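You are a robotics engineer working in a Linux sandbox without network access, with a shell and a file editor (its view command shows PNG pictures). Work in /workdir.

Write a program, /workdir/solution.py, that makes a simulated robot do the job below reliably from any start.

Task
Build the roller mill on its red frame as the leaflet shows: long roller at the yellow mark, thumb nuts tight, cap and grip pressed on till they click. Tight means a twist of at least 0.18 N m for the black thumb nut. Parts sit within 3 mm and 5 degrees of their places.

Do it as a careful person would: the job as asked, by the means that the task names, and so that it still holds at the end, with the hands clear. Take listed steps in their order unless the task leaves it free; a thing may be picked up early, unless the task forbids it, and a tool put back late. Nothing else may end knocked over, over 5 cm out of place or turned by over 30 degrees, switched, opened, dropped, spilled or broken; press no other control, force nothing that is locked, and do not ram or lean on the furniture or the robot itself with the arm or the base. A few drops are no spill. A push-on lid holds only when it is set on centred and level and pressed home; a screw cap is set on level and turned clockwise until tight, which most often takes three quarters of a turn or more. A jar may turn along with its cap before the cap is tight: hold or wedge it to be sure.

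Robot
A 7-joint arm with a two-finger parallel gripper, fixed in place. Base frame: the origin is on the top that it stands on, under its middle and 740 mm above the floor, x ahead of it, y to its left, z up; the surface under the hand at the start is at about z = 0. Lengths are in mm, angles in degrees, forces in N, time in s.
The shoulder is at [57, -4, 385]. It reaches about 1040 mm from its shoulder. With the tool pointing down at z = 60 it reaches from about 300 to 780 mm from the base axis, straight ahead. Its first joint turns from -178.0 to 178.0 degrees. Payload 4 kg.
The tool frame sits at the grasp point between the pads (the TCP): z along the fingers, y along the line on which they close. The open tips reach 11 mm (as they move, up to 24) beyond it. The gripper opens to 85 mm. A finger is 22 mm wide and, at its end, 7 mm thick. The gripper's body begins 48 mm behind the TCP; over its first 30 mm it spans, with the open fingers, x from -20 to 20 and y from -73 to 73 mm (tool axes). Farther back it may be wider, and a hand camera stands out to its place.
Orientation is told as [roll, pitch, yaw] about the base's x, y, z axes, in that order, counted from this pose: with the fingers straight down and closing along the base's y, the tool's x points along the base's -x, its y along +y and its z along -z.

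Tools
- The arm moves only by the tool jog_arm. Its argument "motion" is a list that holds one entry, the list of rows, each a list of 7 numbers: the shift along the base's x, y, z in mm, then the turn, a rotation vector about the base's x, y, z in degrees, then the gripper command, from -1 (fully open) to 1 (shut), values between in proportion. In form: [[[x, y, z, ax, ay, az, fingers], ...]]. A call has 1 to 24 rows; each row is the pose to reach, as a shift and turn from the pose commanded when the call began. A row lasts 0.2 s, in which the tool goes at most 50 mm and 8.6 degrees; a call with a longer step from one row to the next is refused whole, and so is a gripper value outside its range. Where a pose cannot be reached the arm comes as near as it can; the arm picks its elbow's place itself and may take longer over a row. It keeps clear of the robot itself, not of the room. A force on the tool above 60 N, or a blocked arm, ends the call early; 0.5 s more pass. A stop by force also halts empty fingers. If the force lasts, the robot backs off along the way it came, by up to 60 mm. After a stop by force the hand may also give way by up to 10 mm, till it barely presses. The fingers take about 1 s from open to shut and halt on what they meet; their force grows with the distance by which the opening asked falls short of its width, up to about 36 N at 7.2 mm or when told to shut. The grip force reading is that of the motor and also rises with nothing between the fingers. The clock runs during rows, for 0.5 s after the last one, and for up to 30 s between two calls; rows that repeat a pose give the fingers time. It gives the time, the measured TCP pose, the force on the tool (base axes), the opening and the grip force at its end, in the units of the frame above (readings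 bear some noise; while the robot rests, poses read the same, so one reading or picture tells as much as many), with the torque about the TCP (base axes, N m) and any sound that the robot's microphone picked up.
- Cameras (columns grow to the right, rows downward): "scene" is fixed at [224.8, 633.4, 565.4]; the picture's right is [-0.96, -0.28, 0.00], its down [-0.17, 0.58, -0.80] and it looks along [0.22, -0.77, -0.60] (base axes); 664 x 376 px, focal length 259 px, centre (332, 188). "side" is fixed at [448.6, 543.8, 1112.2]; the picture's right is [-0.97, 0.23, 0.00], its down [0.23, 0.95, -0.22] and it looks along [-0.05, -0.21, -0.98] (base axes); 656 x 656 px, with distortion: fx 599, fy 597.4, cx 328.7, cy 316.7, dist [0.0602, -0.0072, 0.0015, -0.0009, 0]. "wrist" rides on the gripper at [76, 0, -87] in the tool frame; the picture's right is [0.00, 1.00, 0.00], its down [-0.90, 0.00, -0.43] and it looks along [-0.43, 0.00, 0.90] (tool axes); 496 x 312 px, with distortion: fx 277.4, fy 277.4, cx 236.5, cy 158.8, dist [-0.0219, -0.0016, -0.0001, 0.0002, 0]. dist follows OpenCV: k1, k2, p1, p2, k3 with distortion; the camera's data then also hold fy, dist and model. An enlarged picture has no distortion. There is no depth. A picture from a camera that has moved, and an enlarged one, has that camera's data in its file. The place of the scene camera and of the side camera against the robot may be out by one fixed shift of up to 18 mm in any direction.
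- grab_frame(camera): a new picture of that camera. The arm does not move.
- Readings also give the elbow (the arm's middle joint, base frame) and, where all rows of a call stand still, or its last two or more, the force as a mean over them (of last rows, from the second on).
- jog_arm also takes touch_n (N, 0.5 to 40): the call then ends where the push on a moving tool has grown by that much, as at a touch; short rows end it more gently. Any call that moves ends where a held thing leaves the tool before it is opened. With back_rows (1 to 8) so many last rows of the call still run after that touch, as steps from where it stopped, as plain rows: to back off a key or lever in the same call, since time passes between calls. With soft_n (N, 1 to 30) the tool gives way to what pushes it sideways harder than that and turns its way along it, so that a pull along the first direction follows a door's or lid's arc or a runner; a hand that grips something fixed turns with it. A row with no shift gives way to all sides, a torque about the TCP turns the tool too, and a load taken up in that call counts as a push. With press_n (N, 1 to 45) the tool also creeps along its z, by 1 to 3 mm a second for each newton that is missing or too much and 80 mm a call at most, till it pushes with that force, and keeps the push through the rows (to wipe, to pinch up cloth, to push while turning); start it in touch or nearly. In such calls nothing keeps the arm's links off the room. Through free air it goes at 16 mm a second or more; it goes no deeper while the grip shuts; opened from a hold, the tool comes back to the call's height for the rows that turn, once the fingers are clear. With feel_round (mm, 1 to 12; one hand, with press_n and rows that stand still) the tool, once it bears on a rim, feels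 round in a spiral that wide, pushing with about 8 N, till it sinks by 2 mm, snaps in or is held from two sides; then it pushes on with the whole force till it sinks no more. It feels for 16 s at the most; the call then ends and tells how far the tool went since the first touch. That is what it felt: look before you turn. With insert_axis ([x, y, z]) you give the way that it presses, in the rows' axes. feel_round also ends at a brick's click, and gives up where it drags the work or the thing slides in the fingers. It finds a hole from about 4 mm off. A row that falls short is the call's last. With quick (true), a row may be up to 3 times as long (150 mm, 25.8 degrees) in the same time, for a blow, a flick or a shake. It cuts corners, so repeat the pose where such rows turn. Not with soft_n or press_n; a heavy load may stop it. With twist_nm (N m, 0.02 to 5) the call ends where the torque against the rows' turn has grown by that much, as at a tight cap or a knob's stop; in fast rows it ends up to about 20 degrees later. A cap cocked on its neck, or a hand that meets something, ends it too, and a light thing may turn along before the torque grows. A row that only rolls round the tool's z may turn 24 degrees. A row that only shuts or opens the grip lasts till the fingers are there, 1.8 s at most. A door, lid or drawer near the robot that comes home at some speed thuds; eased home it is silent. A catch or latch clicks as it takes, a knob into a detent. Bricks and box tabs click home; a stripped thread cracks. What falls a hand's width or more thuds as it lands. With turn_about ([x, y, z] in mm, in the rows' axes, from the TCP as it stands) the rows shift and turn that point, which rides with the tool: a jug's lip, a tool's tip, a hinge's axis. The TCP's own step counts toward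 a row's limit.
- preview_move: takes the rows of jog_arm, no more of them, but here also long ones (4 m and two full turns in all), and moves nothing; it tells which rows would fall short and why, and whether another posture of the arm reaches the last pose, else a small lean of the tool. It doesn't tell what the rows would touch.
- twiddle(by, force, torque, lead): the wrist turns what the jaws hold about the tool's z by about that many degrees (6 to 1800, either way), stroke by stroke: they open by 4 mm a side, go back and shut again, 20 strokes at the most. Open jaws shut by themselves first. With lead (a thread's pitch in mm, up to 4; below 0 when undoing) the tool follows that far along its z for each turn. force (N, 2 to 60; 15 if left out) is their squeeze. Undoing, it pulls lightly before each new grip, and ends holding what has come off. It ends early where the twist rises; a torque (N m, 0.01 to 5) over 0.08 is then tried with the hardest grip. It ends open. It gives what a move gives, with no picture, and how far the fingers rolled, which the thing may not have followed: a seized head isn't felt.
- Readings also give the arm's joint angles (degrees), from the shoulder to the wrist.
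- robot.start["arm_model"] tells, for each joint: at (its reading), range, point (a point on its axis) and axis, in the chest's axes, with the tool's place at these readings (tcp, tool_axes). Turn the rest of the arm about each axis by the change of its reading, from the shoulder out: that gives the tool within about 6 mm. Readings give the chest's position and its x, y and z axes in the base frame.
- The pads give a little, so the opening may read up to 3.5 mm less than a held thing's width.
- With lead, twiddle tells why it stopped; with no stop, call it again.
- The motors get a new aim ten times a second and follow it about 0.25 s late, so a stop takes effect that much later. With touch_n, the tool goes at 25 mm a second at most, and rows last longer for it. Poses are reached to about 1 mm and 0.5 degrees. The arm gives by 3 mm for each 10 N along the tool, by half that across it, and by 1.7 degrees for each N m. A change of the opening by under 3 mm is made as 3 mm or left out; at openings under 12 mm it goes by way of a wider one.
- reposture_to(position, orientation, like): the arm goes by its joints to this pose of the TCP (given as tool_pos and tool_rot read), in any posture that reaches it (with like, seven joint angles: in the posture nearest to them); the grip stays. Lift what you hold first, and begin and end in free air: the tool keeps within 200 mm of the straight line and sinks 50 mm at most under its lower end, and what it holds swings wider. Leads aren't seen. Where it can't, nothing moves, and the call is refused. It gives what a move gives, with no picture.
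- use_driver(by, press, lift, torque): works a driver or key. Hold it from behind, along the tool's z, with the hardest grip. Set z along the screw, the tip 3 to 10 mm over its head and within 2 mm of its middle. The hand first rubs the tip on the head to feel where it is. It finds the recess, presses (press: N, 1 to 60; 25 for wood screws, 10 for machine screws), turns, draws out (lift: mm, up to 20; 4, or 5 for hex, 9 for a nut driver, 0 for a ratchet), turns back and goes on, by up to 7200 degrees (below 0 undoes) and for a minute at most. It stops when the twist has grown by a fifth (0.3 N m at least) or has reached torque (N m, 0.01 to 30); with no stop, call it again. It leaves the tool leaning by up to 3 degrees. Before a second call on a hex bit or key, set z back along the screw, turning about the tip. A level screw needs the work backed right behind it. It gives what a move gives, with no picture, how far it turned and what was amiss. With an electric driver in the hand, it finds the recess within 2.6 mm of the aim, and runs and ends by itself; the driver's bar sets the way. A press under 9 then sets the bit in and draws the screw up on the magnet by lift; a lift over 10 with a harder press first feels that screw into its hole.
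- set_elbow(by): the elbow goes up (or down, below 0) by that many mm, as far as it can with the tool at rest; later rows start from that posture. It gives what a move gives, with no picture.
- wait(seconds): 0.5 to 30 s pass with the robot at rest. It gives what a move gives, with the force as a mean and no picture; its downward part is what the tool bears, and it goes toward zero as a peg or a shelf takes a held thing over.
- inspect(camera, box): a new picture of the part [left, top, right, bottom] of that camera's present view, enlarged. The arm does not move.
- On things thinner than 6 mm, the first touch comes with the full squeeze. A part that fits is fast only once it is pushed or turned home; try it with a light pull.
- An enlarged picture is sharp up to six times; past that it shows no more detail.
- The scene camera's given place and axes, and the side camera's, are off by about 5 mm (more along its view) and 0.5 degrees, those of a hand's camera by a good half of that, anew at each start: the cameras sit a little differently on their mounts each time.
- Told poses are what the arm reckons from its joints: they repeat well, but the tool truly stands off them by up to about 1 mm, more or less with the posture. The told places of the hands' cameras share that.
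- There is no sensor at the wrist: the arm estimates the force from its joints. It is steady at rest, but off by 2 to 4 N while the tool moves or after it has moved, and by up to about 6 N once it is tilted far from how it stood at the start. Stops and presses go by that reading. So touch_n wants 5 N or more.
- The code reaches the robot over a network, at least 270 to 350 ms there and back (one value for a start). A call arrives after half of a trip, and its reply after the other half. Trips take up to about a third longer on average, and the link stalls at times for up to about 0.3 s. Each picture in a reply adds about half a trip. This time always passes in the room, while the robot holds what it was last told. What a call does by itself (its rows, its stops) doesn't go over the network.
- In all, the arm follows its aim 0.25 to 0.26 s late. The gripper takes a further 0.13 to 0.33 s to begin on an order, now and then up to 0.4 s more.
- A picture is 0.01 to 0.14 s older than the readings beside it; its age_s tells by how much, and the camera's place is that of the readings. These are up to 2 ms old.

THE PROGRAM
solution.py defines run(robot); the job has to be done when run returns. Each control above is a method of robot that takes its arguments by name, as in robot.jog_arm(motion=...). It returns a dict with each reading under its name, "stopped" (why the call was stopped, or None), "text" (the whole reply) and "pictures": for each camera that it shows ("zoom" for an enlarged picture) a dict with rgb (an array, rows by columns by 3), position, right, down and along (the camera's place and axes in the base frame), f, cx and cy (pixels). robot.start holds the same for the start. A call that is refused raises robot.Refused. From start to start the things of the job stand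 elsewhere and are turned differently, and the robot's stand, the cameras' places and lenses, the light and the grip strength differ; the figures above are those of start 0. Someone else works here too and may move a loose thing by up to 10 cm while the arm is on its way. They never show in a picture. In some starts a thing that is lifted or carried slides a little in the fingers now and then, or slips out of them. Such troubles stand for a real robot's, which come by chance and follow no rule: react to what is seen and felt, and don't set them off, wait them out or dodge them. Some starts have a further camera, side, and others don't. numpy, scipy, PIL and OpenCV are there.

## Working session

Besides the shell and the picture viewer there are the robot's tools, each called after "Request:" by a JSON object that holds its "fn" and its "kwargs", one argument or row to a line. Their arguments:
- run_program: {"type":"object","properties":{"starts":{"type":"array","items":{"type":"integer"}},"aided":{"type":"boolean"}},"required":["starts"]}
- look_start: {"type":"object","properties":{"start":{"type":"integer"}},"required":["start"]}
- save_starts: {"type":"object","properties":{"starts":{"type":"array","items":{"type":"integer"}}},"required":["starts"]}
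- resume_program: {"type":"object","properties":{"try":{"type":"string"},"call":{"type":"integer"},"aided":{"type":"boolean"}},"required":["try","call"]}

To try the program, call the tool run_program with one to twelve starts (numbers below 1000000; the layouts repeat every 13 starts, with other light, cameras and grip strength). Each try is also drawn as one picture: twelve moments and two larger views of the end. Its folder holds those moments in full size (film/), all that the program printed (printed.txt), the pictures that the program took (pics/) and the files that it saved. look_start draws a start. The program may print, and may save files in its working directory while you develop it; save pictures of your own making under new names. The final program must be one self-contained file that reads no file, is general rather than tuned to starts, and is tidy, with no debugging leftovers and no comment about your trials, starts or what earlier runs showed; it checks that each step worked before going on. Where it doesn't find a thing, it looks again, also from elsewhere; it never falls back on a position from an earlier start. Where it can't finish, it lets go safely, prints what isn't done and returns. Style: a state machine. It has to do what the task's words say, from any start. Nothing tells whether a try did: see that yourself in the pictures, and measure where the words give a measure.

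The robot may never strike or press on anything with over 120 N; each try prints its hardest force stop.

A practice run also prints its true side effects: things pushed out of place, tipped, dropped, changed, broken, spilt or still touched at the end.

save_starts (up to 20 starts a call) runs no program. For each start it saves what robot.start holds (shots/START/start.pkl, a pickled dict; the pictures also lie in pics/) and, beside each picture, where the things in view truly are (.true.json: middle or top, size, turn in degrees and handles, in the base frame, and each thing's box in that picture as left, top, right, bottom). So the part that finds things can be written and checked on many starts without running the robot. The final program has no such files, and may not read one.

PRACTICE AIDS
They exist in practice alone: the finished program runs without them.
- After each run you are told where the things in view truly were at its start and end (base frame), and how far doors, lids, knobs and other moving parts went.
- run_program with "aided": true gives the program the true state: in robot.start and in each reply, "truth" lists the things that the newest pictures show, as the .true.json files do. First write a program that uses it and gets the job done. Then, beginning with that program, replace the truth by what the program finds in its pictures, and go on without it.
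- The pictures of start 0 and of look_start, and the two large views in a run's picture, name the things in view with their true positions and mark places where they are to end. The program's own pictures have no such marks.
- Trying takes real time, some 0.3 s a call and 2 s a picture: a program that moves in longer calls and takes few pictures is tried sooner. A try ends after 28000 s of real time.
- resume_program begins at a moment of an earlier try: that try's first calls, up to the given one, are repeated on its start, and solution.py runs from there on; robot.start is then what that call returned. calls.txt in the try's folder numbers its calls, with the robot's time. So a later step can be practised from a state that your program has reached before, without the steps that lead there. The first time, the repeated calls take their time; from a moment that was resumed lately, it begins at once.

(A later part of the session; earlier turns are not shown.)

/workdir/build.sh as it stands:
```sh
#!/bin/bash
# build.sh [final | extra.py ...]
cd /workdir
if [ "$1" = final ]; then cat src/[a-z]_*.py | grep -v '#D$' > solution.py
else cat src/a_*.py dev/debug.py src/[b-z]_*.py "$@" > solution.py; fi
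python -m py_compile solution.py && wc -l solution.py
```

```bash
cd /workdir && cat src/i_* && grep -n "STAND" -A8 src/c_models.py | head -50; cat dev/sub.py dev/res.py dev/stop.py
```

```text
# ---------------------------------------------------------------- planning holds and ways

MOST_LEAN, MOST_STAGE_LEAN = 60, 83  # of the hand, where it takes a thing and where it puts one down
STAGE_HEIGHT = 25.0
TALL = 66.0  # a drag would topple what is taller


@dataclass(frozen=True)
class Care:
    """The margins of a plan."""
    wary: float = 0.0  # the extra room left to loose things
    room: float = 0.8  # the least room between the hand and what it is not to touch
    air: float = FREE_AIR  # the room from which on the arm may move by its joints
    drops: tuple = (0, 1, 2.5, 4)  # the heights above its target at which a thing may be let go


CARES = (Care(wary=6, drops=(0, 1)), Care(wary=6), Care(), Care(air=7))
LEAST_CARE = Care(room=0.1, air=6, drops=(0, 1, 2.5, 4, 6.5))


@dataclass
class Reach:
    """A pose of the hand at a thing, and the pose in free air from which it goes there in a straight line."""
    pose: np.ndarray
    gate: np.ndarray
    joints: np.ndarray  # at the gate
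    opening: float
    drop: float = 0.0  # how far above its target a held thing is let go


@dataclass
class Move:
    """How a thing is taken, and where it is put down for a new hold if it can't go straight to its seat.

    Without a hold, the shut fingertips press on it and drag it till they are at way_out.
    """
    thing: Thing
    hold: np.ndarray  # its pose in the tool
    width: float
    reach: Reach
    way_out: np.ndarray
    stage: list = None


@lru_cache(maxsize=None)
def holds(kind, flip, lean, upright):
    """The ways to hold a kind with the tool at this turn and lean to its axis, as (cost, its pose in the tool, width)."""
    found = []
    sine, cosine = abs(heading(lean)[1::-1])
    for number, (x, low, high, width) in enumerate(kind.pinches):
        if kind.balance and not upright and not low < kind.balance < high:
            continue
        contact = np.linspace((x, 0, low), (x, 0, high), 30)
        for aside, deeper in product((0, -3, 3, -6, 6, -8.5, 8.5), (-4, -3, -2, -1, 0, 1.5, 3, 4.5, 6, 8)):
            depth = cosine * (high - low) / 2 + deeper
            tool = shift(*contact.mean(0)) @ hand_turn(flip, lean) @ shift(aside, 0, depth - tip(width))
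            across, _, along = apply(inverse(tool), contact).T
            share = np.mean((abs(across) < 10.5) & (along < tip(width) + 0.01 - 2.5 * sine))
            if share * (high - low) >= min(0.45 * (high - low), 12):
                hands = [(round(width + 1.5), 0), (round(width + 10), 0), (round(width + 10), 8), (round(width + 10), 20)]
                points = np.vstack([fingers(gap).skin - UP * back for gap, back in hands])
                if kind.shape.distance(apply(tool, points)).min() > 0.4:
                    cost = 0.25 * abs(deeper - 6 * sine) + 0.08 * abs(aside) + 3 * (1 - share) + 1.2 * min(number, 1)
                    found.append((cost, inverse(tool), width))
    return sorted(found, key=lambda hold: hold[0])


def alike(kind, pose):
    """The poses in which a thing can be held in the same way."""
    level = abs(pose[2, 2]) > 0.75
    if kind.period in (180, 360):
        return np.array([pose @ spin(z=turn) for turn in range(0, 360, kind.period)])
    return np.array([pose @ spin(z=turn) for turn in (range(0, 360, 15) if level else bearing(pose[2]) + np.array([0, 180]))])


@lru_cache(maxsize=None)
def two_ends(across, length, height):
    """A thing of this size, as a block that is pinched from end to end."""
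    shape = Shape().solid(-across / 2, across / 2, -length / 2, length / 2, -height / 2, height / 2)
    return Kind("two ends", shape, ((0, max(-height / 2, -height / 5 - 2), height / 5, length),), period=180)


def handles(thing, turned, level):
    """What a thing can be held by: all of it (None), its handle or, if it is not upright nor to be turned over, its two ends."""
    kind, axis, slope = thing.kind, thing.pose[:3, 2], abs(thing.tilt - 90)
    if kind.handle:
        return [None, kind.handle]
    if turned or slope > 80:
        return [None]
    across, skin = unit(np.cross(axis, UP)), apply(thing.pose, kind.shape.skin)
    along = axis if slope < 25 else np.cross(UP, across)
    axes = np.array([across, along, np.cross(across, along)]).T
    points = skin[skin[:, 2] > level + 1] @ axes
    size = np.ptp(points, axis=0)
    block = two_ends(*size.round(1)), inverse(thing.pose) @ rigid(axes, axes @ (points.min(0) + size / 2))
    return [None, block] if size[1] < WIDE_OPEN - 9 else [None]


def either_way(things):
    """The things, and a lying one whose ends are alike once more with its other end taken for its top."""
    for thing in things:
        yield thing
        if thing.kind.reversible and thing.tilt > 45:
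            thing.pose = thing.upended
            yield thing


def lowest_tip(hand, width):
    corners = np.array([(x, y, tip(width), 1) for x in (-11, 11) for y in (-width / 2, width / 2)])
    return (hand[..., 2, :] @ corners.T).min(-1)


class Planner:
    def __init__(self, world):
        self.world = world
        self.care = Care()
        self.taken = ()  # the thing that the plan is about
        self.takings = {}  # what has been worked out for it
        self.failed = []  # poses of the hand that have been tried in vain

    def untried(self, poses, costs):
        """The indices of the poses that are within reach and have not failed, cheapest first."""
        return [k for k in np.argsort(costs)[:np.isfinite(costs).sum()] if all(apart(poses[k], pose) > 5 for pose in self.failed)]

    def touches(self, points):
        return self.world.clearance(points, self.taken, self.care.wary, self.care.room) < self.care.room

    def fits(self, pose, gaps):
        return not any(self.touches(apply(pose, hand_points(round(gap))[::every])) for every, gap in product((13, 1), gaps))

    def gate(self, pose, way, points, least, thing, passing):
        """The first pose along this way at which the points are in free air, if the passing ones touch nothing."""
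        for distance in np.arange(6, 220, 6.0):
            moved = shift(*way * distance) @ pose
            if distance >= least and self.world.clearance(apply(moved, points), thing) >= self.care.air:
                return moved
            if self.touches(apply(moved, passing)):
                return None
        return None

    def taking(self, thing, poses, width):
        """The easiest of these poses at which the hand can take the thing: (reach, way out), or None."""
        poses = (pose for pose in poses[self.untried(poses, easiness(poses))]
                 if self.fits(pose, (width + 8, width)) and self.world.posture(pose) is not None)
        socketed = thing.corners[:, 2].min() > 25 or thing.corners[:, 2].min() < self.world.level(thing.middle) - 3
        ways = [UP] + [unit(UP + heading(a)) for a in range(0, 360, 45) if not socketed]
        for vertical, opening, pose in product((False, True)[:1 + (thing.tilt < 15)], (min(width + 13, WIDE_OPEN), width + 8), islice(poses, 6)):
            if not self.fits(pose, (opening,)):
                continue
            fingers_open, fingers_shut = hand_points(round(opening)), hand_points(round(width))
            gate = self.gate(pose, UP if vertical else -pose[:3, 2], fingers_open, 48, (), fingers_open)
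            loaded = np.vstack([fingers_shut, apply(inverse(pose) @ thing.pose, thing.kind.shape.skin)])
            for way in ways if gate is not None else ():
                way_out = self.gate(pose, way, loaded, 24, self.taken, fingers_shut if socketed else loaded)
                joints = None if way_out is None else self.world.posture(gate, pose, way_out)
                if joints is not None:
                    return Reach(pose, gate, joints, opening), way_out
        return None

    def placing(self, thing, hold, width, targets, height, sweep):
        """The easiest way to put a held thing at one of the targets from this height above it, or None.

        The fingers let go a little above the target where they need the room; sweep lists the turns that the hand makes there.
        """
        self.taken, drops = (thing,), self.care.drops
        poses = np.array(targets) @ inverse(hold)
        loaded = np.vstack([hand_points(round(width)), apply(hold, thing.kind.shape.skin)])

        def turned(k, above):
            return [turned_about(shift(z=above) @ poses[k], targets[k][:3, 3], spin(z=angle)) for angle in sweep]

        swept = np.array([turned(k, 0) for k in range(len(poses))])
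        costs = easiness(swept.reshape(-1, 4, 4)).reshape(len(poses), -1).max(1) + easiness(shift(z=height) @ poses)
        roomy = (k for k in self.untried(poses, costs) if all(self.fits(pose, (width + 6,)) for pose in turned(k, drops[-1])))
        for above, opening, k in product(drops, (width + 10, width + 6), islice(roomy, 8)):
            hands = turned(k, above)
            if all(self.fits(pose, (opening, width)) for pose in hands):
                gate = self.gate(hands[0], UP, loaded, height - above, self.taken, hand_points(round(opening)))
                joints = None if gate is None else self.world.posture(gate, *hands)
                if joints is not None:
                    return Reach(hands[0], gate, joints, opening, above)
        return None

    def placing_as_held(self, thing, hold, width, targets, height, sweep):
        """The same for a thing that is in the fingers, which leaves less to choose."""
        for self.care in (*CARES[1:3], LEAST_CARE):
            reach = self.placing(thing, hold, width, targets, height, sweep)
            if reach:
                return reach
        return None

    def options(self, thing, kind, pose, targets, most_lean):
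        """The holds on a kind at this pose that suit the targets too, as (poses of the hand, hold, width), best first."""
        sources, level, options = alike(kind, pose), self.world.level(thing.middle), []
        for lean, flip in product(np.arange(-180, 180, 7.5), (0, 180) if kind.period in (180, 360) else (0,)):
            at_source, at_target = (np.degrees(np.arccos(np.clip(-(np.array(poses) @ hand_turn(flip, lean))[:, 2, 2], -1, 1)))
                                    for poses in (sources, targets))
            if at_source.min() > MOST_LEAN + 1 or at_target.min() > most_lean + 1:
                continue
            usable = []
            for cost, hold, width in holds(kind, flip, lean, thing.tilt < 15 and targets[0][2, 2] > 0.95):
                poses = sources[at_source <= MOST_LEAN + 1] @ inverse(hold)
                poses = poses[lowest_tip(poses, width) > level + 1.25]
                fall = max(0, 1 - lowest_tip(targets[np.argmin(at_target)] @ inverse(hold), width))
                if len(poses) and fall < 4:
                    usable.append((cost + fall / 2 + at_source.min() / 15 + at_target.min() / 15, poses, hold, width))
            ease = easiness(usable[0][1]).min() if usable else np.inf
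            options += [(cost + ease, *rest) for cost, *rest in usable[:4] + usable[4:20:3] if np.isfinite(ease)]
        return [option[1:] for option in sorted(options, key=lambda option: option[0])]

    def move(self, thing, targets, height, most_lean, sweep=(0,), handle=None):
        """A way to take a thing that also serves to put it at one of the targets, or None."""
        self.taken = (thing,)
        kind, offset = handle or (thing.kind, np.eye(4))
        for poses, hold, width in self.options(thing, kind, thing.pose @ offset, np.array(targets) @ offset, most_lean):
            key = thing, self.care.wary, self.care.air, poses.tobytes()
            if key not in self.takings:
                self.takings[key] = self.taking(thing, poses, width)
            if self.takings[key]:
                reach, way_out = self.takings[key]
                hold = inverse(reach.pose) @ thing.pose if thing.kind.period or handle else hold
                if self.placing(thing, hold, width, targets, height, sweep):
                    return Move(thing, hold, width, reach, way_out)
        return None

    def free_spots(self, thing):
        """Places on the bare table with room round them, where the arm works easily."""
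        world = self.world
        spots = np.array([heading(a) * radius for a, radius in product(range(-90, 84, 4), range(420, 640, 30))])
        spots = spots[world.inside_table(spots) > 70]
        room = np.array([min([world.clearance(spot + [(0, 0, 1.0), (0, 0, 15.0), (0, 0, 60.0)], (thing,), 0, 110, False)]
                             + [norm(spot - place) - 30 for place in world.clutter]) for spot in spots])
        chosen = []
        for k in np.argsort(norm(spots - thing.middle) / 30 - room):
            if room[k] > 0.5 * thing.kind.size[:2].max() + 25 and all(norm(spots[k] - spot) > 70 for spot in chosen):
                chosen.append(spots[k])
        return chosen[:4]

    def stages(self, thing):
        """Sets of poses in which a thing can be put down on the table: the most upright first, and last as it is now."""
        kind, spots = thing.kind, self.free_spots(thing)
        attitudes = [[spin(y=tilt) @ spin(z=roll) for roll in range(0, 360, {0: 180, 60: 15}.get(kind.period, kind.period) if tilt else 360)]
                     for tilt in kind.put_at]
        if thing.tilt > kind.put_at[0] - 10:
            attitudes.append([rigid(pose[:3, :3]) for pose in (thing.pose, *alike(kind, thing.pose)[:2])])
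        for turns, spot in product(attitudes, spots):
            yield [shift(*spot) @ spin(z=yaw) @ rest for yaw, rest in product(range(0, 360, 30), map(kind.resting, turns))]

    def direct(self, thing, step, seats, cares=CARES):
        """A move that takes a thing to its seat, or None."""
        for self.care in cares:
            move = self.move(thing, seats, step.entry + LOOK_HEIGHT, step.most_lean, step.sweep)
            if move:
                return move
        return None

    def leads_on(self, thing, stage, step, seats):
        """Those poses of a stage from which a thing can go on to its seat, or at least be put down more upright."""
        pose, care, verdicts = thing.pose, self.care, {}

        def verdict(there):
            axes = tuple(np.rint(10 * there[:3, 2 * (thing.kind.period < 180):3]).flat)
            if axes not in verdicts:
                thing.pose = there
                better = (each for each in self.stages(thing) if tilt_of(each[0]) < thing.tilt - 20)
                verdicts[axes] = bool(self.direct(thing, step, seats, CARES[2:3])
                                      or any(self.move(thing, each, STAGE_HEIGHT, MOST_STAGE_LEAN) for each in islice(better, 1)))
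            return verdicts[axes]

        kept = list(filter(verdict, stage))
        thing.pose, self.care = pose, care
        return kept

    def restage(self, thing, step, seats):
        """A move that puts a thing down out of the way, or where it is easier to take, or None."""
        for stage in self.stages(thing):
            turn = tilt_of(stage[0]) - thing.tilt
            for self.care, handle in product(CARES[1:], handles(thing, turn < -1, self.world.level(thing.middle))) if turn < 1 else ():
                move = stage and self.move(thing, stage, STAGE_HEIGHT, MOST_STAGE_LEAN, handle=handle)
                if move and thing.kind is step.kind:
                    stage = self.leads_on(thing, stage, step, seats)
                    move = stage and self.move(thing, stage, STAGE_HEIGHT, MOST_STAGE_LEAN, handle=handle)
                if move:
                    move.stage = stage
                    return move
        return None

    def dragging(self, thing):
        """A move that drags a thing toward a free spot, to where it has more room, or None."""
        world, skin = self.world, apply(thing.pose, thing.kind.shape.skin)
        self.taken, self.care = (thing,), CARES[-1]
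        spots = np.array(self.free_spots(thing) + [EASY_RADIUS * unit(thing.middle)])
        top = skin[np.argmax(skin[:, 2] - norm((skin - thing.middle)[:, :2]))]

        def room(way):
            return world.clearance(skin + way, self.taken, 0, 80, False)

        ways = [heading(a) * far for a, far in product(range(0, 360, 15), (25, 50, 80))]
        ways = [way for way, inside in zip(ways, world.inside_table(thing.middle + ways)) if inside > min(60, norm(way))
                and all(room(way * share + 2 * UP) > min(room(2 * UP), 0) - 1.5 for share in steps(0.1, 1, 0.1))]
        for way in sorted(ways, key=lambda way: norm(spots - thing.middle - way).min() / 4 - room(way + 12 * UP))[:12]:
            poses = np.array([shift(*top) @ hand_turn(bearing(way) + turn, lean) @ shift(-11 * np.sign(lean), 0, -tip(0))
                              for lean, turn in product((0, -20, 20, -40, 40), range(0, 360, 30))])
            for pose in poses[self.untried(poses, easiness(poses) + np.arange(len(poses)) / 6)]:
                if all(self.fits(shift(*way * share) @ pose, (0,)) for share in steps(0, 1, 0.2)):
                    gate = self.gate(pose, UP, hand_points(0), 24, (), hand_points(0))
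                    joints = None if gate is None else world.posture(gate, pose, shift(*way) @ pose)
                    if joints is not None:
                        return Move(thing, None, 0, Reach(pose, gate, joints, 0), shift(*way) @ pose)
        return None

    def moves(self, things, neighbours, step, seats):
        """The moves to try, best first: a thing to its seat or to a better place, a neighbour out of the way, a drag."""
        yield from (self.direct(thing, step, seats) for thing in either_way(things) if thing.kind is step.kind)
        yield from (self.restage(thing, step, seats) for thing in either_way(things + neighbours))
        yield from (self.dragging(thing) for thing in things if np.ptp(thing.corners[:, 2]) < TALL)

    def plan(self, step, seats):
        """The next move toward a step, or None. Whatever lies on its seat is dealt with first."""
        world, seated, self.takings = self.world, Thing(step.kind, seats[0]), {}
        parts = sorted(world.loose(step.kind), key=lambda thing: (round(thing.tilt / 45), norm(thing.middle - seated.middle)))
        neighbours = [other for thing in parts[:1] for other in world.near(thing, 45) + world.near(seated, 30) if other not in parts]
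        moves = chain(self.moves(world.near(seated, 3), [], step, seats), self.moves(parts, neighbours, step, seats))
        return next(filter(None, moves), None)


167:STAND = Kind("stand", Shape(20).solid(-92, 122, -136, 217, 68, 102).core(122, 0, 68).core(52, 100, 300, 58)
168-             .core(30, 100, 1500, -58, 170).core(47, 100, 112, -58, 170).core(48, 810, 1500, -5, 165), berth=4)
169-HAND_BODY = (Shape(4.5).solid(-22, 22, -77, 77, -102, -51).core(43, -170, -98).core(50, -340, -170)
170-             .solid(-59, -30, -19, 19, -170, -83).solid(38, 102, -16, 16, -170, -84).solid(30, 80, -49, 49, -178, -140))
171-CAMERA_ON_HAND = np.array([76.0, 0.0, -87.0])
172-
173-
174-def tip(gap):
175-    """How far the fingertips reach beyond the TCP."""
def sub(p, *pairs):
    import glob
    p=glob.glob('/workdir/src/'+p+'*')[0]
    s=open(p).read()
    for a,b in pairs:
        assert s.count(a)==1, (p, a[:70], s.count(a))
        s=s.replace(a,b)
    open(p,'w').write(s)
# res.py RUN_START [index]: lists the PLAN marks, or builds a solution that resumes at one
import sys,pickle,glob,base64,subprocess
a=sys.argv[1].split('_'); d=glob.glob(f'/workdir/runs/{int(a[0]):03d}_start{a[1]}*')[0]
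M=[]
with open(d+'/marks.pkl','rb') as f:
    while True:
        try: M.append(pickle.load(f))
        except EOFError: break
k=0; ref=0
for l in open(d+'/log.txt'):
    if 'REFUSED' in l: ref+=1
    if '] STATE' in l and k<len(M): M[k]['calls']-=ref; k+=1
if len(sys.argv)<3:
    print(' | '.join(f"{i}:{m['step']}@{m['calls']}" for i,m in enumerate(M) if m['state']=='PLAN'))
else:
    m=M[int(sys.argv[2])]
    open('/tmp/res.py','w').write('import base64\nRESUME = pickle.loads(base64.b64decode(%r))\n'%base64.b64encode(pickle.dumps(m)))
    subprocess.run(['./build.sh','/tmp/res.py']+sys.argv[3:]); print('try',d.split('/')[-1],'call',m['calls'],m['state'],m['step'])


# practice only: ends once the step at which the try was resumed is done and checked
_plan = Job.plan


def _plan_stop(self):
    step = next(s for s in self.mill.steps if s.name == RESUME["step"])
    if step.thing and not self.mill.unchecked():
        return State.DONE
    return _plan(self)


Job.plan = _plan_stop
```

```bash
cd /workdir && grep -n "nut now\|TROUBLE" runs/038_start74/log.txt | cut -c1-160 | head -40; echo; for s in 64 65 66 67 68 69 70 71 73 75; do grep -h "nut now" runs/038_start$s/log.txt | cut -c1-100 | sed 's/.*nut now at//' | tr '\n' ';'; echo; done; grep -n -i "twiddle" runs/038_start74/calls.txt | head -8 | cut -c1-250
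```

```text
648:[1138] TROUBLE the part slipped out of the fingers 
735:[1235] TROUBLE the part slipped out of the fingers 
931:[1512]   nut now at [2.16 0.02 4.51] 940.0
934:[1548]   nut now at [2.27 0.15 3.91] 1650.0
937:[1599]   nut now at [-2.05  0.98  2.79] 2235.0
974:[1669]   nut now at [1.74 1.46 5.59] 910.0
977:[1704]   nut now at [1.68 1.14 4.79] 1630.0
980:[1734]   nut now at [0.08 2.26 7.73] 1990.0
983:[1738]   nut now at [ 0.16 -0.29  7.73] 90.0
985:[1738] TROUBLE the nut did not run down and tighten 
1081:[1910] TROUBLE the hand was stopped on its way 
1101:[1923] TROUBLE the hand was stopped on its way 
1121:[1937] TROUBLE the hand was stopped on its way 
1141:[1948] TROUBLE the hand was stopped on its way 
1161:[1961] TROUBLE the hand was stopped on its way 
1181:[1975] TROUBLE the hand was stopped on its way 
1201:[1987] TROUBLE the hand was stopped on its way 
1221:[2001] TROUBLE the hand was stopped on its way 
1241:[2012] TROUBLE the hand was stopped on its way 
1261:[2025] TROUBLE the hand was stopped on its way 
1281:[2039] TROUBLE the hand was stopped on its way 

 [-0.95  0.48  4.54] 870.0; [-1.45  0.67  3.04] 1590.0; [-0.42  0.58  1.85] 2168.0; [-1.16  0.33  4.41] 890.0; [-0.82  0.38  2.21] 1610.0; [-0.61  0.45  0.51] 2177.0;
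 [-0.07  0.08  4.5 ] 880.0; [-0.15 -0.19  2.1 ] 1600.0; [-1.44  0.12  0.1 ] 2178.0; [-0.87 -0.34  5.45] 930.0; [-1.01 -0.44  3.15] 1650.0; [-1.17 -0.04  1.66] 2190.0;
 [0.04 0.82 4.88] 870.0; [0.04 0.91 3.98] 1590.0; [-0.02  0.8   3.28] 2169.0; [-0.27  0.06  5.67] 890.0; [-0.15  0.01  3.67] 1610.0; [-0.19 -0.35  1.17] 2163.0;
 [-0.01  0.47  4.82] 870.0; [-0.52  0.57  3.23] 1590.0; [-0.39  0.34  1.31] 2169.0; [-0.69  0.04  5.53] 890.0; [-0.31  0.22  3.13] 1610.0; [-1.06  0.43  0.83] 2188.0;
 [-0.96 -0.17  4.08] 860.0; [-0.44  0.21  2.47] 1580.0; [-0.82 -0.07  1.57] 2184.0; [-1.82  1.1   4.44] 880.0; [-1.65  1.33  2.53] 1600.0; [-0.76  1.01  1.14] 2178.0;
 [-0.36 -0.53  5.5 ] 880.0; [ 0.52 -0.28  3.  ] 1600.0; [-0.13 -0.22  2.01] 2179.0; [-0.26  0.38  6.09] 880.0; [-0.19  0.42  3.49] 1600.0; [-0.06  0.68  2.99] 2178.0;
 [-0.09  0.56  4.3 ] 870.0; [0.05 0.14 2.5 ] 1590.0; [0.37 0.13 0.2 ] 2175.0; [-0.27 -0.04  4.11] 890.0; [-0.59  0.77  2.41] 1610.0; [-0.44  0.64  0.41] 2163.0;
 [0.88 0.19 4.18] 870.0; [1.19 0.38 1.37] 1590.0; [-0.65  0.15 -0.5 ] 2169.0; [-0.12 -0.7   7.86] 890.0; [-0.26 -0.61  6.06] 1610.0; [ 0.08 -0.32  4.17] 2330.0; [-0.52 -0.04  4.37] 2420.0;
 [1.06 0.02 4.48] 870.0; [0.4  0.27 1.98] 1590.0; [ 0.32 -0.22  0.28] 2169.0; [-0.26 -0.1   4.69] 900.0; [0.15 0.15 1.69] 1620.0; [ 0.41 -0.32 -0.91] 2173.0;
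 [ 8.57 -0.11  5.84] 890.0; [ 9.23 -0.18  4.12] 1610.0; [-0.98  9.99  3.99] 2266.0; [0.5  0.32 6.14] 890.0; [0.18 0.61 4.25] 1610.0; [-0.71  1.07  3.48] 2163.0;
718:718 1606.7 s twiddle
720:720 1670.6 s twiddle
722:722 1739.2 s twiddle
748:748 1848.8 s twiddle
750:750 1910.9 s twiddle
752:752 1958.3 s twiddle
754:754 1962.1 s twiddle
```

```bash
cd /workdir && grep -n "NUT\b" -A3 src/c_models.py | head -30; python dev/res.py 038_start74; n=$(grep -n "nut now" runs/038_start74/log.txt | head -1 | cut -d: -f1); sed -n "$((n-8)),$((n+32))p" runs/038_start74/log.txt | cut -c1-330
```

```text
147:NUT = Kind("thumb nut", Shape(0.6).cylinder(9, 0, 4.6).cylinder(14.1, 4.6, 16.2, top=0.5).ring(4.85, 16.2).ring(4.85, 0),
148-           ((0, 5, 15.6, 28.5),), (0, 90, 180), black=True)
149-GEAR = Kind("gear", gear_shape(), ((0, 9.5, 20, 19), (0, 0.5, 7.5, 39)), (0, 90, 130, 180), 60, put_at=(0, 60, 90))
150-PIN = Kind("crank pin", Shape(0.8).cylinder(4, 9, 36).core(32, 0, 11), ((0, 15, 35, 8),))
[1470]   sight 226 frame match 0.58 by [-0.12  0.02  0.  ] -0.0
[1472]    read 1536.4 [456.4 119.8 154.2] F [ 0.3 -1.1 -0.5] gap 26.8  
[1473]    read 1537.7 [456.6 119.5 154.3] F [ 0.  -1.1 -0.5] gap 26.8  
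[1473]     settle [-0.15  0.15 -0.18] [ 0.05 -0.01  0.02]
[1473]     settle [-0.15  0.15 -0.18] [ 0.05 -0.01  0.02]
[1475]    read 1540.3 [456.2 119.5 145.9] F [-0.5 -2.6  0.2] gap 26.8  
[1475]   lowered to [-0.28 -0.18  7.09] above 6.5 F [-0.5 -2.6  0.2]
[1512]    read 1606.7 [454.6 120.3 143.2] F [ 0.7 -0.1  0.2] gap 40.9  fingers rolled: 940.0 | strokes: 6
[1512]   nut now at [2.16 0.02 4.51] 940.0
[1513]    read 1608.2 [452.4 120.  143. ] F [ 0.6 -0.8 -0.8] gap 40.9  
[1548]    read 1670.6 [454.7 120.4 142.6] F [ 1.   1.1 -0.6] gap 40.9  fingers rolled: 710.0 | strokes: 5
[1548]   nut now at [2.27 0.15 3.91] 1650.0
[1548]    read 1672.0 [453.  120.7 142.5] F [ 0.9  0.1 -0.8] gap 40.9  
[1599]    read 1739.2 [454.6 120.1 141.6] F [ 0.7 -1.5 -0.3] gap 40.9 the twist at the wrist rose to the torque asked for fingers rolled: 585.0 | strokes: 6
[1599]   nut now at [-2.05  0.98  2.79] 2235.0
[1600]    read 1740.6 [456.5 119.3 141.4] F [ 0.3 -0.6  0. ] gap 40.9  
[1601]    read 1742.2 [456.6 118.6 141.4] F [ 0.9 -0.4  0.1] gap 38.0  
[1602]    read 1745.3 [457.  118.7 183.2] F [ 0.9 -1.  -1.2] gap 38.0  
[1602] STATE CHECK thumb nut at the marked side
[1602] STATE PLAN thumb nut at the marked side
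[1602]   plan thumb nut [ 81.18 296.63  10.97] tilt 1.19 lean 1.19 direct Care(wary=6, room=0.8, air=18.0, drops=(0, 1))
[1602] STATE TAKE thumb nut at the other side
[1603]    read 1747.1 [457.  118.6 183.1] F [ 1.  -0.9 -1.2] gap 42.0  
[1604]   travel 2 legs to [ 80.35 297.94  85.69] [ 64.76  44.88 -30.   133.09  72.25  22.46 -23.26] [[457.0, 164.0, 183.0]]
[1605]    read 1748.8 [456.9 163.9 183.1] F [ 0.  -1.8  0.2] gap 42.0  
[1606]    read 1751.7 [299.  252.5 117.5] F [ 0.6 -0.9 -0.2] gap 42.0  
[1607]    read 1754.7 [ 80.4 297.7  85.7] F [1.1 0.7 0.9] gap 42.0  
[1607]    read 1756.1 [ 80.4 297.6  85.6] F [1.1 0.7 0.9] gap 42.0  
[1608]   upended 0.28 as it is 0.41
[1608]   refit 228 thumb nut match 0.41 by [-0.43  1.5  -0.01] [0.   0.   0.02]
[1609]    read 1757.8 [ 79.8 299.1  85.7] F [1.1 0.5 0.1] gap 42.0  
[1610]    read 1761.4 [ 80.6 298.6  31.5] F [ 0.9 -0.8  0.8] gap 42.0  
[1611]    read 1763.7 [ 80.7 298.6  31.7] F [ 1.  -0.8  0.9] gap 27.9  
[1613]    read 1766.7 [ 80.8 298.5  73.7] F [ 1.2 -1.2 -1.4] gap 27.9  
[1614]    read 1768.1 [ 80.6 298.5  73.5] F [ 1.2 -1.2 -1.2] gap 27.9  
[1615]   load 229 thumb nut match 0.64 by [-1.54 -0.04  4.67] [ 0.09  0.18 -0.  ] gap 27.9 F -1.2
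[1615] STATE FIT thumb nut at the other side
[1616]   travel 1 legs to [324.58 118.86 197.68] [ 24.13  19.27   0.   131.75  -0.12  29.19 -39.  ] []
[1619]    read 1771.9 [256.1 211.6 134.3] F [-0.4  1.1 -0.5] gap 27.9  
[1621]    read 1774.8 [324.7 118.1 198.2] F [ 1.6  1.3 -0.8] gap 27.9  
[1622]    read 1776.2 [324.7 118.5 197.8] F [ 0.1  1.3 -0.7] gap 27.9  Traceback (most recent call last):
  File "/workdir/dev/res.py", line 3, in <module>
    a=sys.argv[1].split('_'); d=glob.glob(f'/workdir/runs/{int(a[0]):03d}_start{a[1]}*')[0]
                                ~~~~~~~~~~~~~~~~~~~~~~~~~~~~~~~~~~~~~~~~~~~~~~~~~~~~~~~~^^^
IndexError: list index out of range
```

```bash
cd /workdir && grep -n "def apart" -A6 src/*.py && grep -n "def nearest" -A5 src/*.py && cat dev/debug.py | sed -n 1,200p | grep -n "def restore" -A28 && python dev/res.py 38_74 && cat dev/p1.py | head -50
```

```text
src/a_geometry.py:96:def apart(a, b):
src/a_geometry.py-97-    """How far two poses differ, with a degree counted as a millimetre."""
src/a_geometry.py-98-    return max(norm((a - b)[:3, 3]), norm(rotvec(a @ inverse(b))))
src/a_geometry.py-99-
src/a_geometry.py-100-
src/a_geometry.py-101-def nearest(poses, pose):
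src/a_geometry.py-102-    return min(poses, key=lambda each: norm(rotvec(each @ inverse(pose))) + norm((each - pose)[:2, 3]))
src/a_geometry.py:101:def nearest(poses, pose):
src/a_geometry.py-102-    return min(poses, key=lambda each: norm(rotvec(each @ inverse(pose))) + norm((each - pose)[:2, 3]))
src/a_geometry.py-103-
src/a_geometry.py-104-
src/a_geometry.py-105-def steps(low, high, step):
src/a_geometry.py-106-    return np.linspace(low, high, max(2, int(abs(high - low) / step + 1.87)))
56:def restore(job, state):
57-    d = RESUME
58-    if not d:
59-        return state
60-    kinds = {k.name: k for k in globals().values() if isinstance(k, Kind)}
61-    w = job.world
62-    w.things = [Thing(kinds[n], p, l) for n, p, l in d["things"]]
63-    w.add_table(d["table"])
64-    w.unknown_below = d["below"]
65-    for s, i in zip(job.mill.steps, d["steps"]):
66-        s.thing = None if i is None else w.things[i]
67-    for s, c in zip(job.mill.steps, d.get("checked", [True] * 99)):
68-        s.checked = c
69-    job.mill.home = d.get("home", job.mill.frame.pose if job.mill.frame else None)
70-    job.camera.correction, job.camera.mount, job.finder.blue, job.focus = d["correction"], d["mount"], d["blue"], d["focus"]
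71-    job.arm.aim, job.arm.opening = d["aim"], d["opening"]
72-    return State[d["state"]]
73-
74-
2:bush at the marked side@183 | 6:bush at the other side@212 | 10:cheek panel at the marked side@240 | 14:cheek panel at the other side@271 | 18:long roller@297 | 22:short roller@322 | 26:short roller@345 | 30:washer on the long roller@377 | 34:washer on the short roller@404 | 38:spacer tube at the marked side@435 | 42:spacer tube at the other side@465 | 46:bearing plate@500 | 51:bearing plate@528 | 53:bearing plate@535 | 57:upper bush on the long roller@563 | 62:upper bush on the long roller@584 | 66:upper bush on the short roller@612 | 70:upper bush on the short roller@640 | 74:upper bush on the short roller@660 | 78:thumb nut at the marked side@691 | 82:thumb nut at the other side@725 | 87:thumb nut at the other side@827 | 91:thumb nut at the other side@839 | 95:thumb nut at the other side@851 | 99:thumb nut at the other side@863 | 103:thumb nut at the other side@875 | 107:thumb nut at the other side@887 | 111:thumb nut at the other side@899 | 115:thumb nut at the other side@911 | 119:thumb nut at the other side@923 | 123:thumb nut at the other side@935 | 127:thumb nut at the other side@947
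# offline plan of a whole build, with routes, on the world of a run after its survey
exec(open('dev/lib.py').read())
import time
def marks(n):
    M=[]
    with open(rundir(n)+'/marks.pkl','rb') as f:
        while True:
            try: M.append(pickle.load(f))
            except EOFError: return M
for name in sys.argv[1].split(','):
    s=int(name.split('_')[1]); V=load(name)
    v=V[-1] if int(name.split('_')[0])<15 else next(x for x in V if x.d['below']==0)
    rb,w,arm,cam=fake(v,s if s<17 else s%13); w.unknown_below=0
    mill=Mill(w,cam,None); pl=Planner(w); print('== start',s)
    def goto(r):
        t0=time.time(); ro=arm.route(r.gate,r.joints,14) or arm.route(r.gate,r.joints,6); arm.pose,arm.joints=r.gate,r.joints
        return ('NOROUTE' if ro is None else str(len(ro)-1))+(f'({time.time()-t0:.0f}s)' if time.time()-t0>2 else '')
    for st in mill.steps:
        for rep in range(4):
            seats=mill.seats(st); t0=time.time()
            if not w.loose(st.kind): print(st.name,'missing'); th=Thing(st.kind,seats[0]); w.things.append(th); break
            m=pl.plan(st,seats); dt=time.time()-t0
            if m is None: th=w.loose(st.kind)[0]; print(st.name,'NONE',th.middle.round(),round(dt,1)); break
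            th=m.thing; arm.gap=m.reach.opening; r1=goto(m.reach)
            if m.hold is None: print(st.name,'DRAG',th.middle.round(),round(th.tilt),(m.way_out-m.reach.pose)[:3,3],f'{dt:.0f}s',r1); th.pose=shift(*(m.way_out-m.reach.pose)[:3,3])@th.pose; continue
            src=th.middle.round(); tilt=round(th.tilt); wary=CARES.index(pl.care)
            arm.load,arm.hold,arm.gap,arm.pose=th,m.hold,m.width,m.way_out; arm.joints=postures(m.way_out[None],m.reach.joints[2])[0][0]
            r=pl.placing_as_held(th,m.hold,m.width,m.stage or seats,25 if m.stage else st.entry+LOOK_HEIGHT,(0,) if m.stage else st.sweep)
            r2=goto(r); arm.load=None
            l1,l2=round(angle_between(m.reach.pose[:3,2],-UP)),round(angle_between(r.pose[:3,2],-UP))
            if len(sys.argv)>2 or m.stage or 'NO' in r1+r2 or '(' in r1+r2 or dt>8 or max(l1,l2)>16 or r.drop>1 or wary>1:
                print(f"{st.name[:24]:24s}",th.kind.name[:6],src,tilt,'stage' if m.stage else '','lean',l1,'->',l2,'drop',r.drop,'wary',wary,f'{dt:.0f}s legs',r1,r2)
            if not m.stage: break
            th.pose=nearest(m.stage,r.pose@m.hold)
            if th.kind is BUSH and th.tilt>45: th.pose=shift(*th.middle*(1,1,0))@spin(z=bearing(th.pose[:3,2]))@BUSH.resting(spin(y=73))
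        th.pose=seats[0]; th.loose=False; st.thing=th
```

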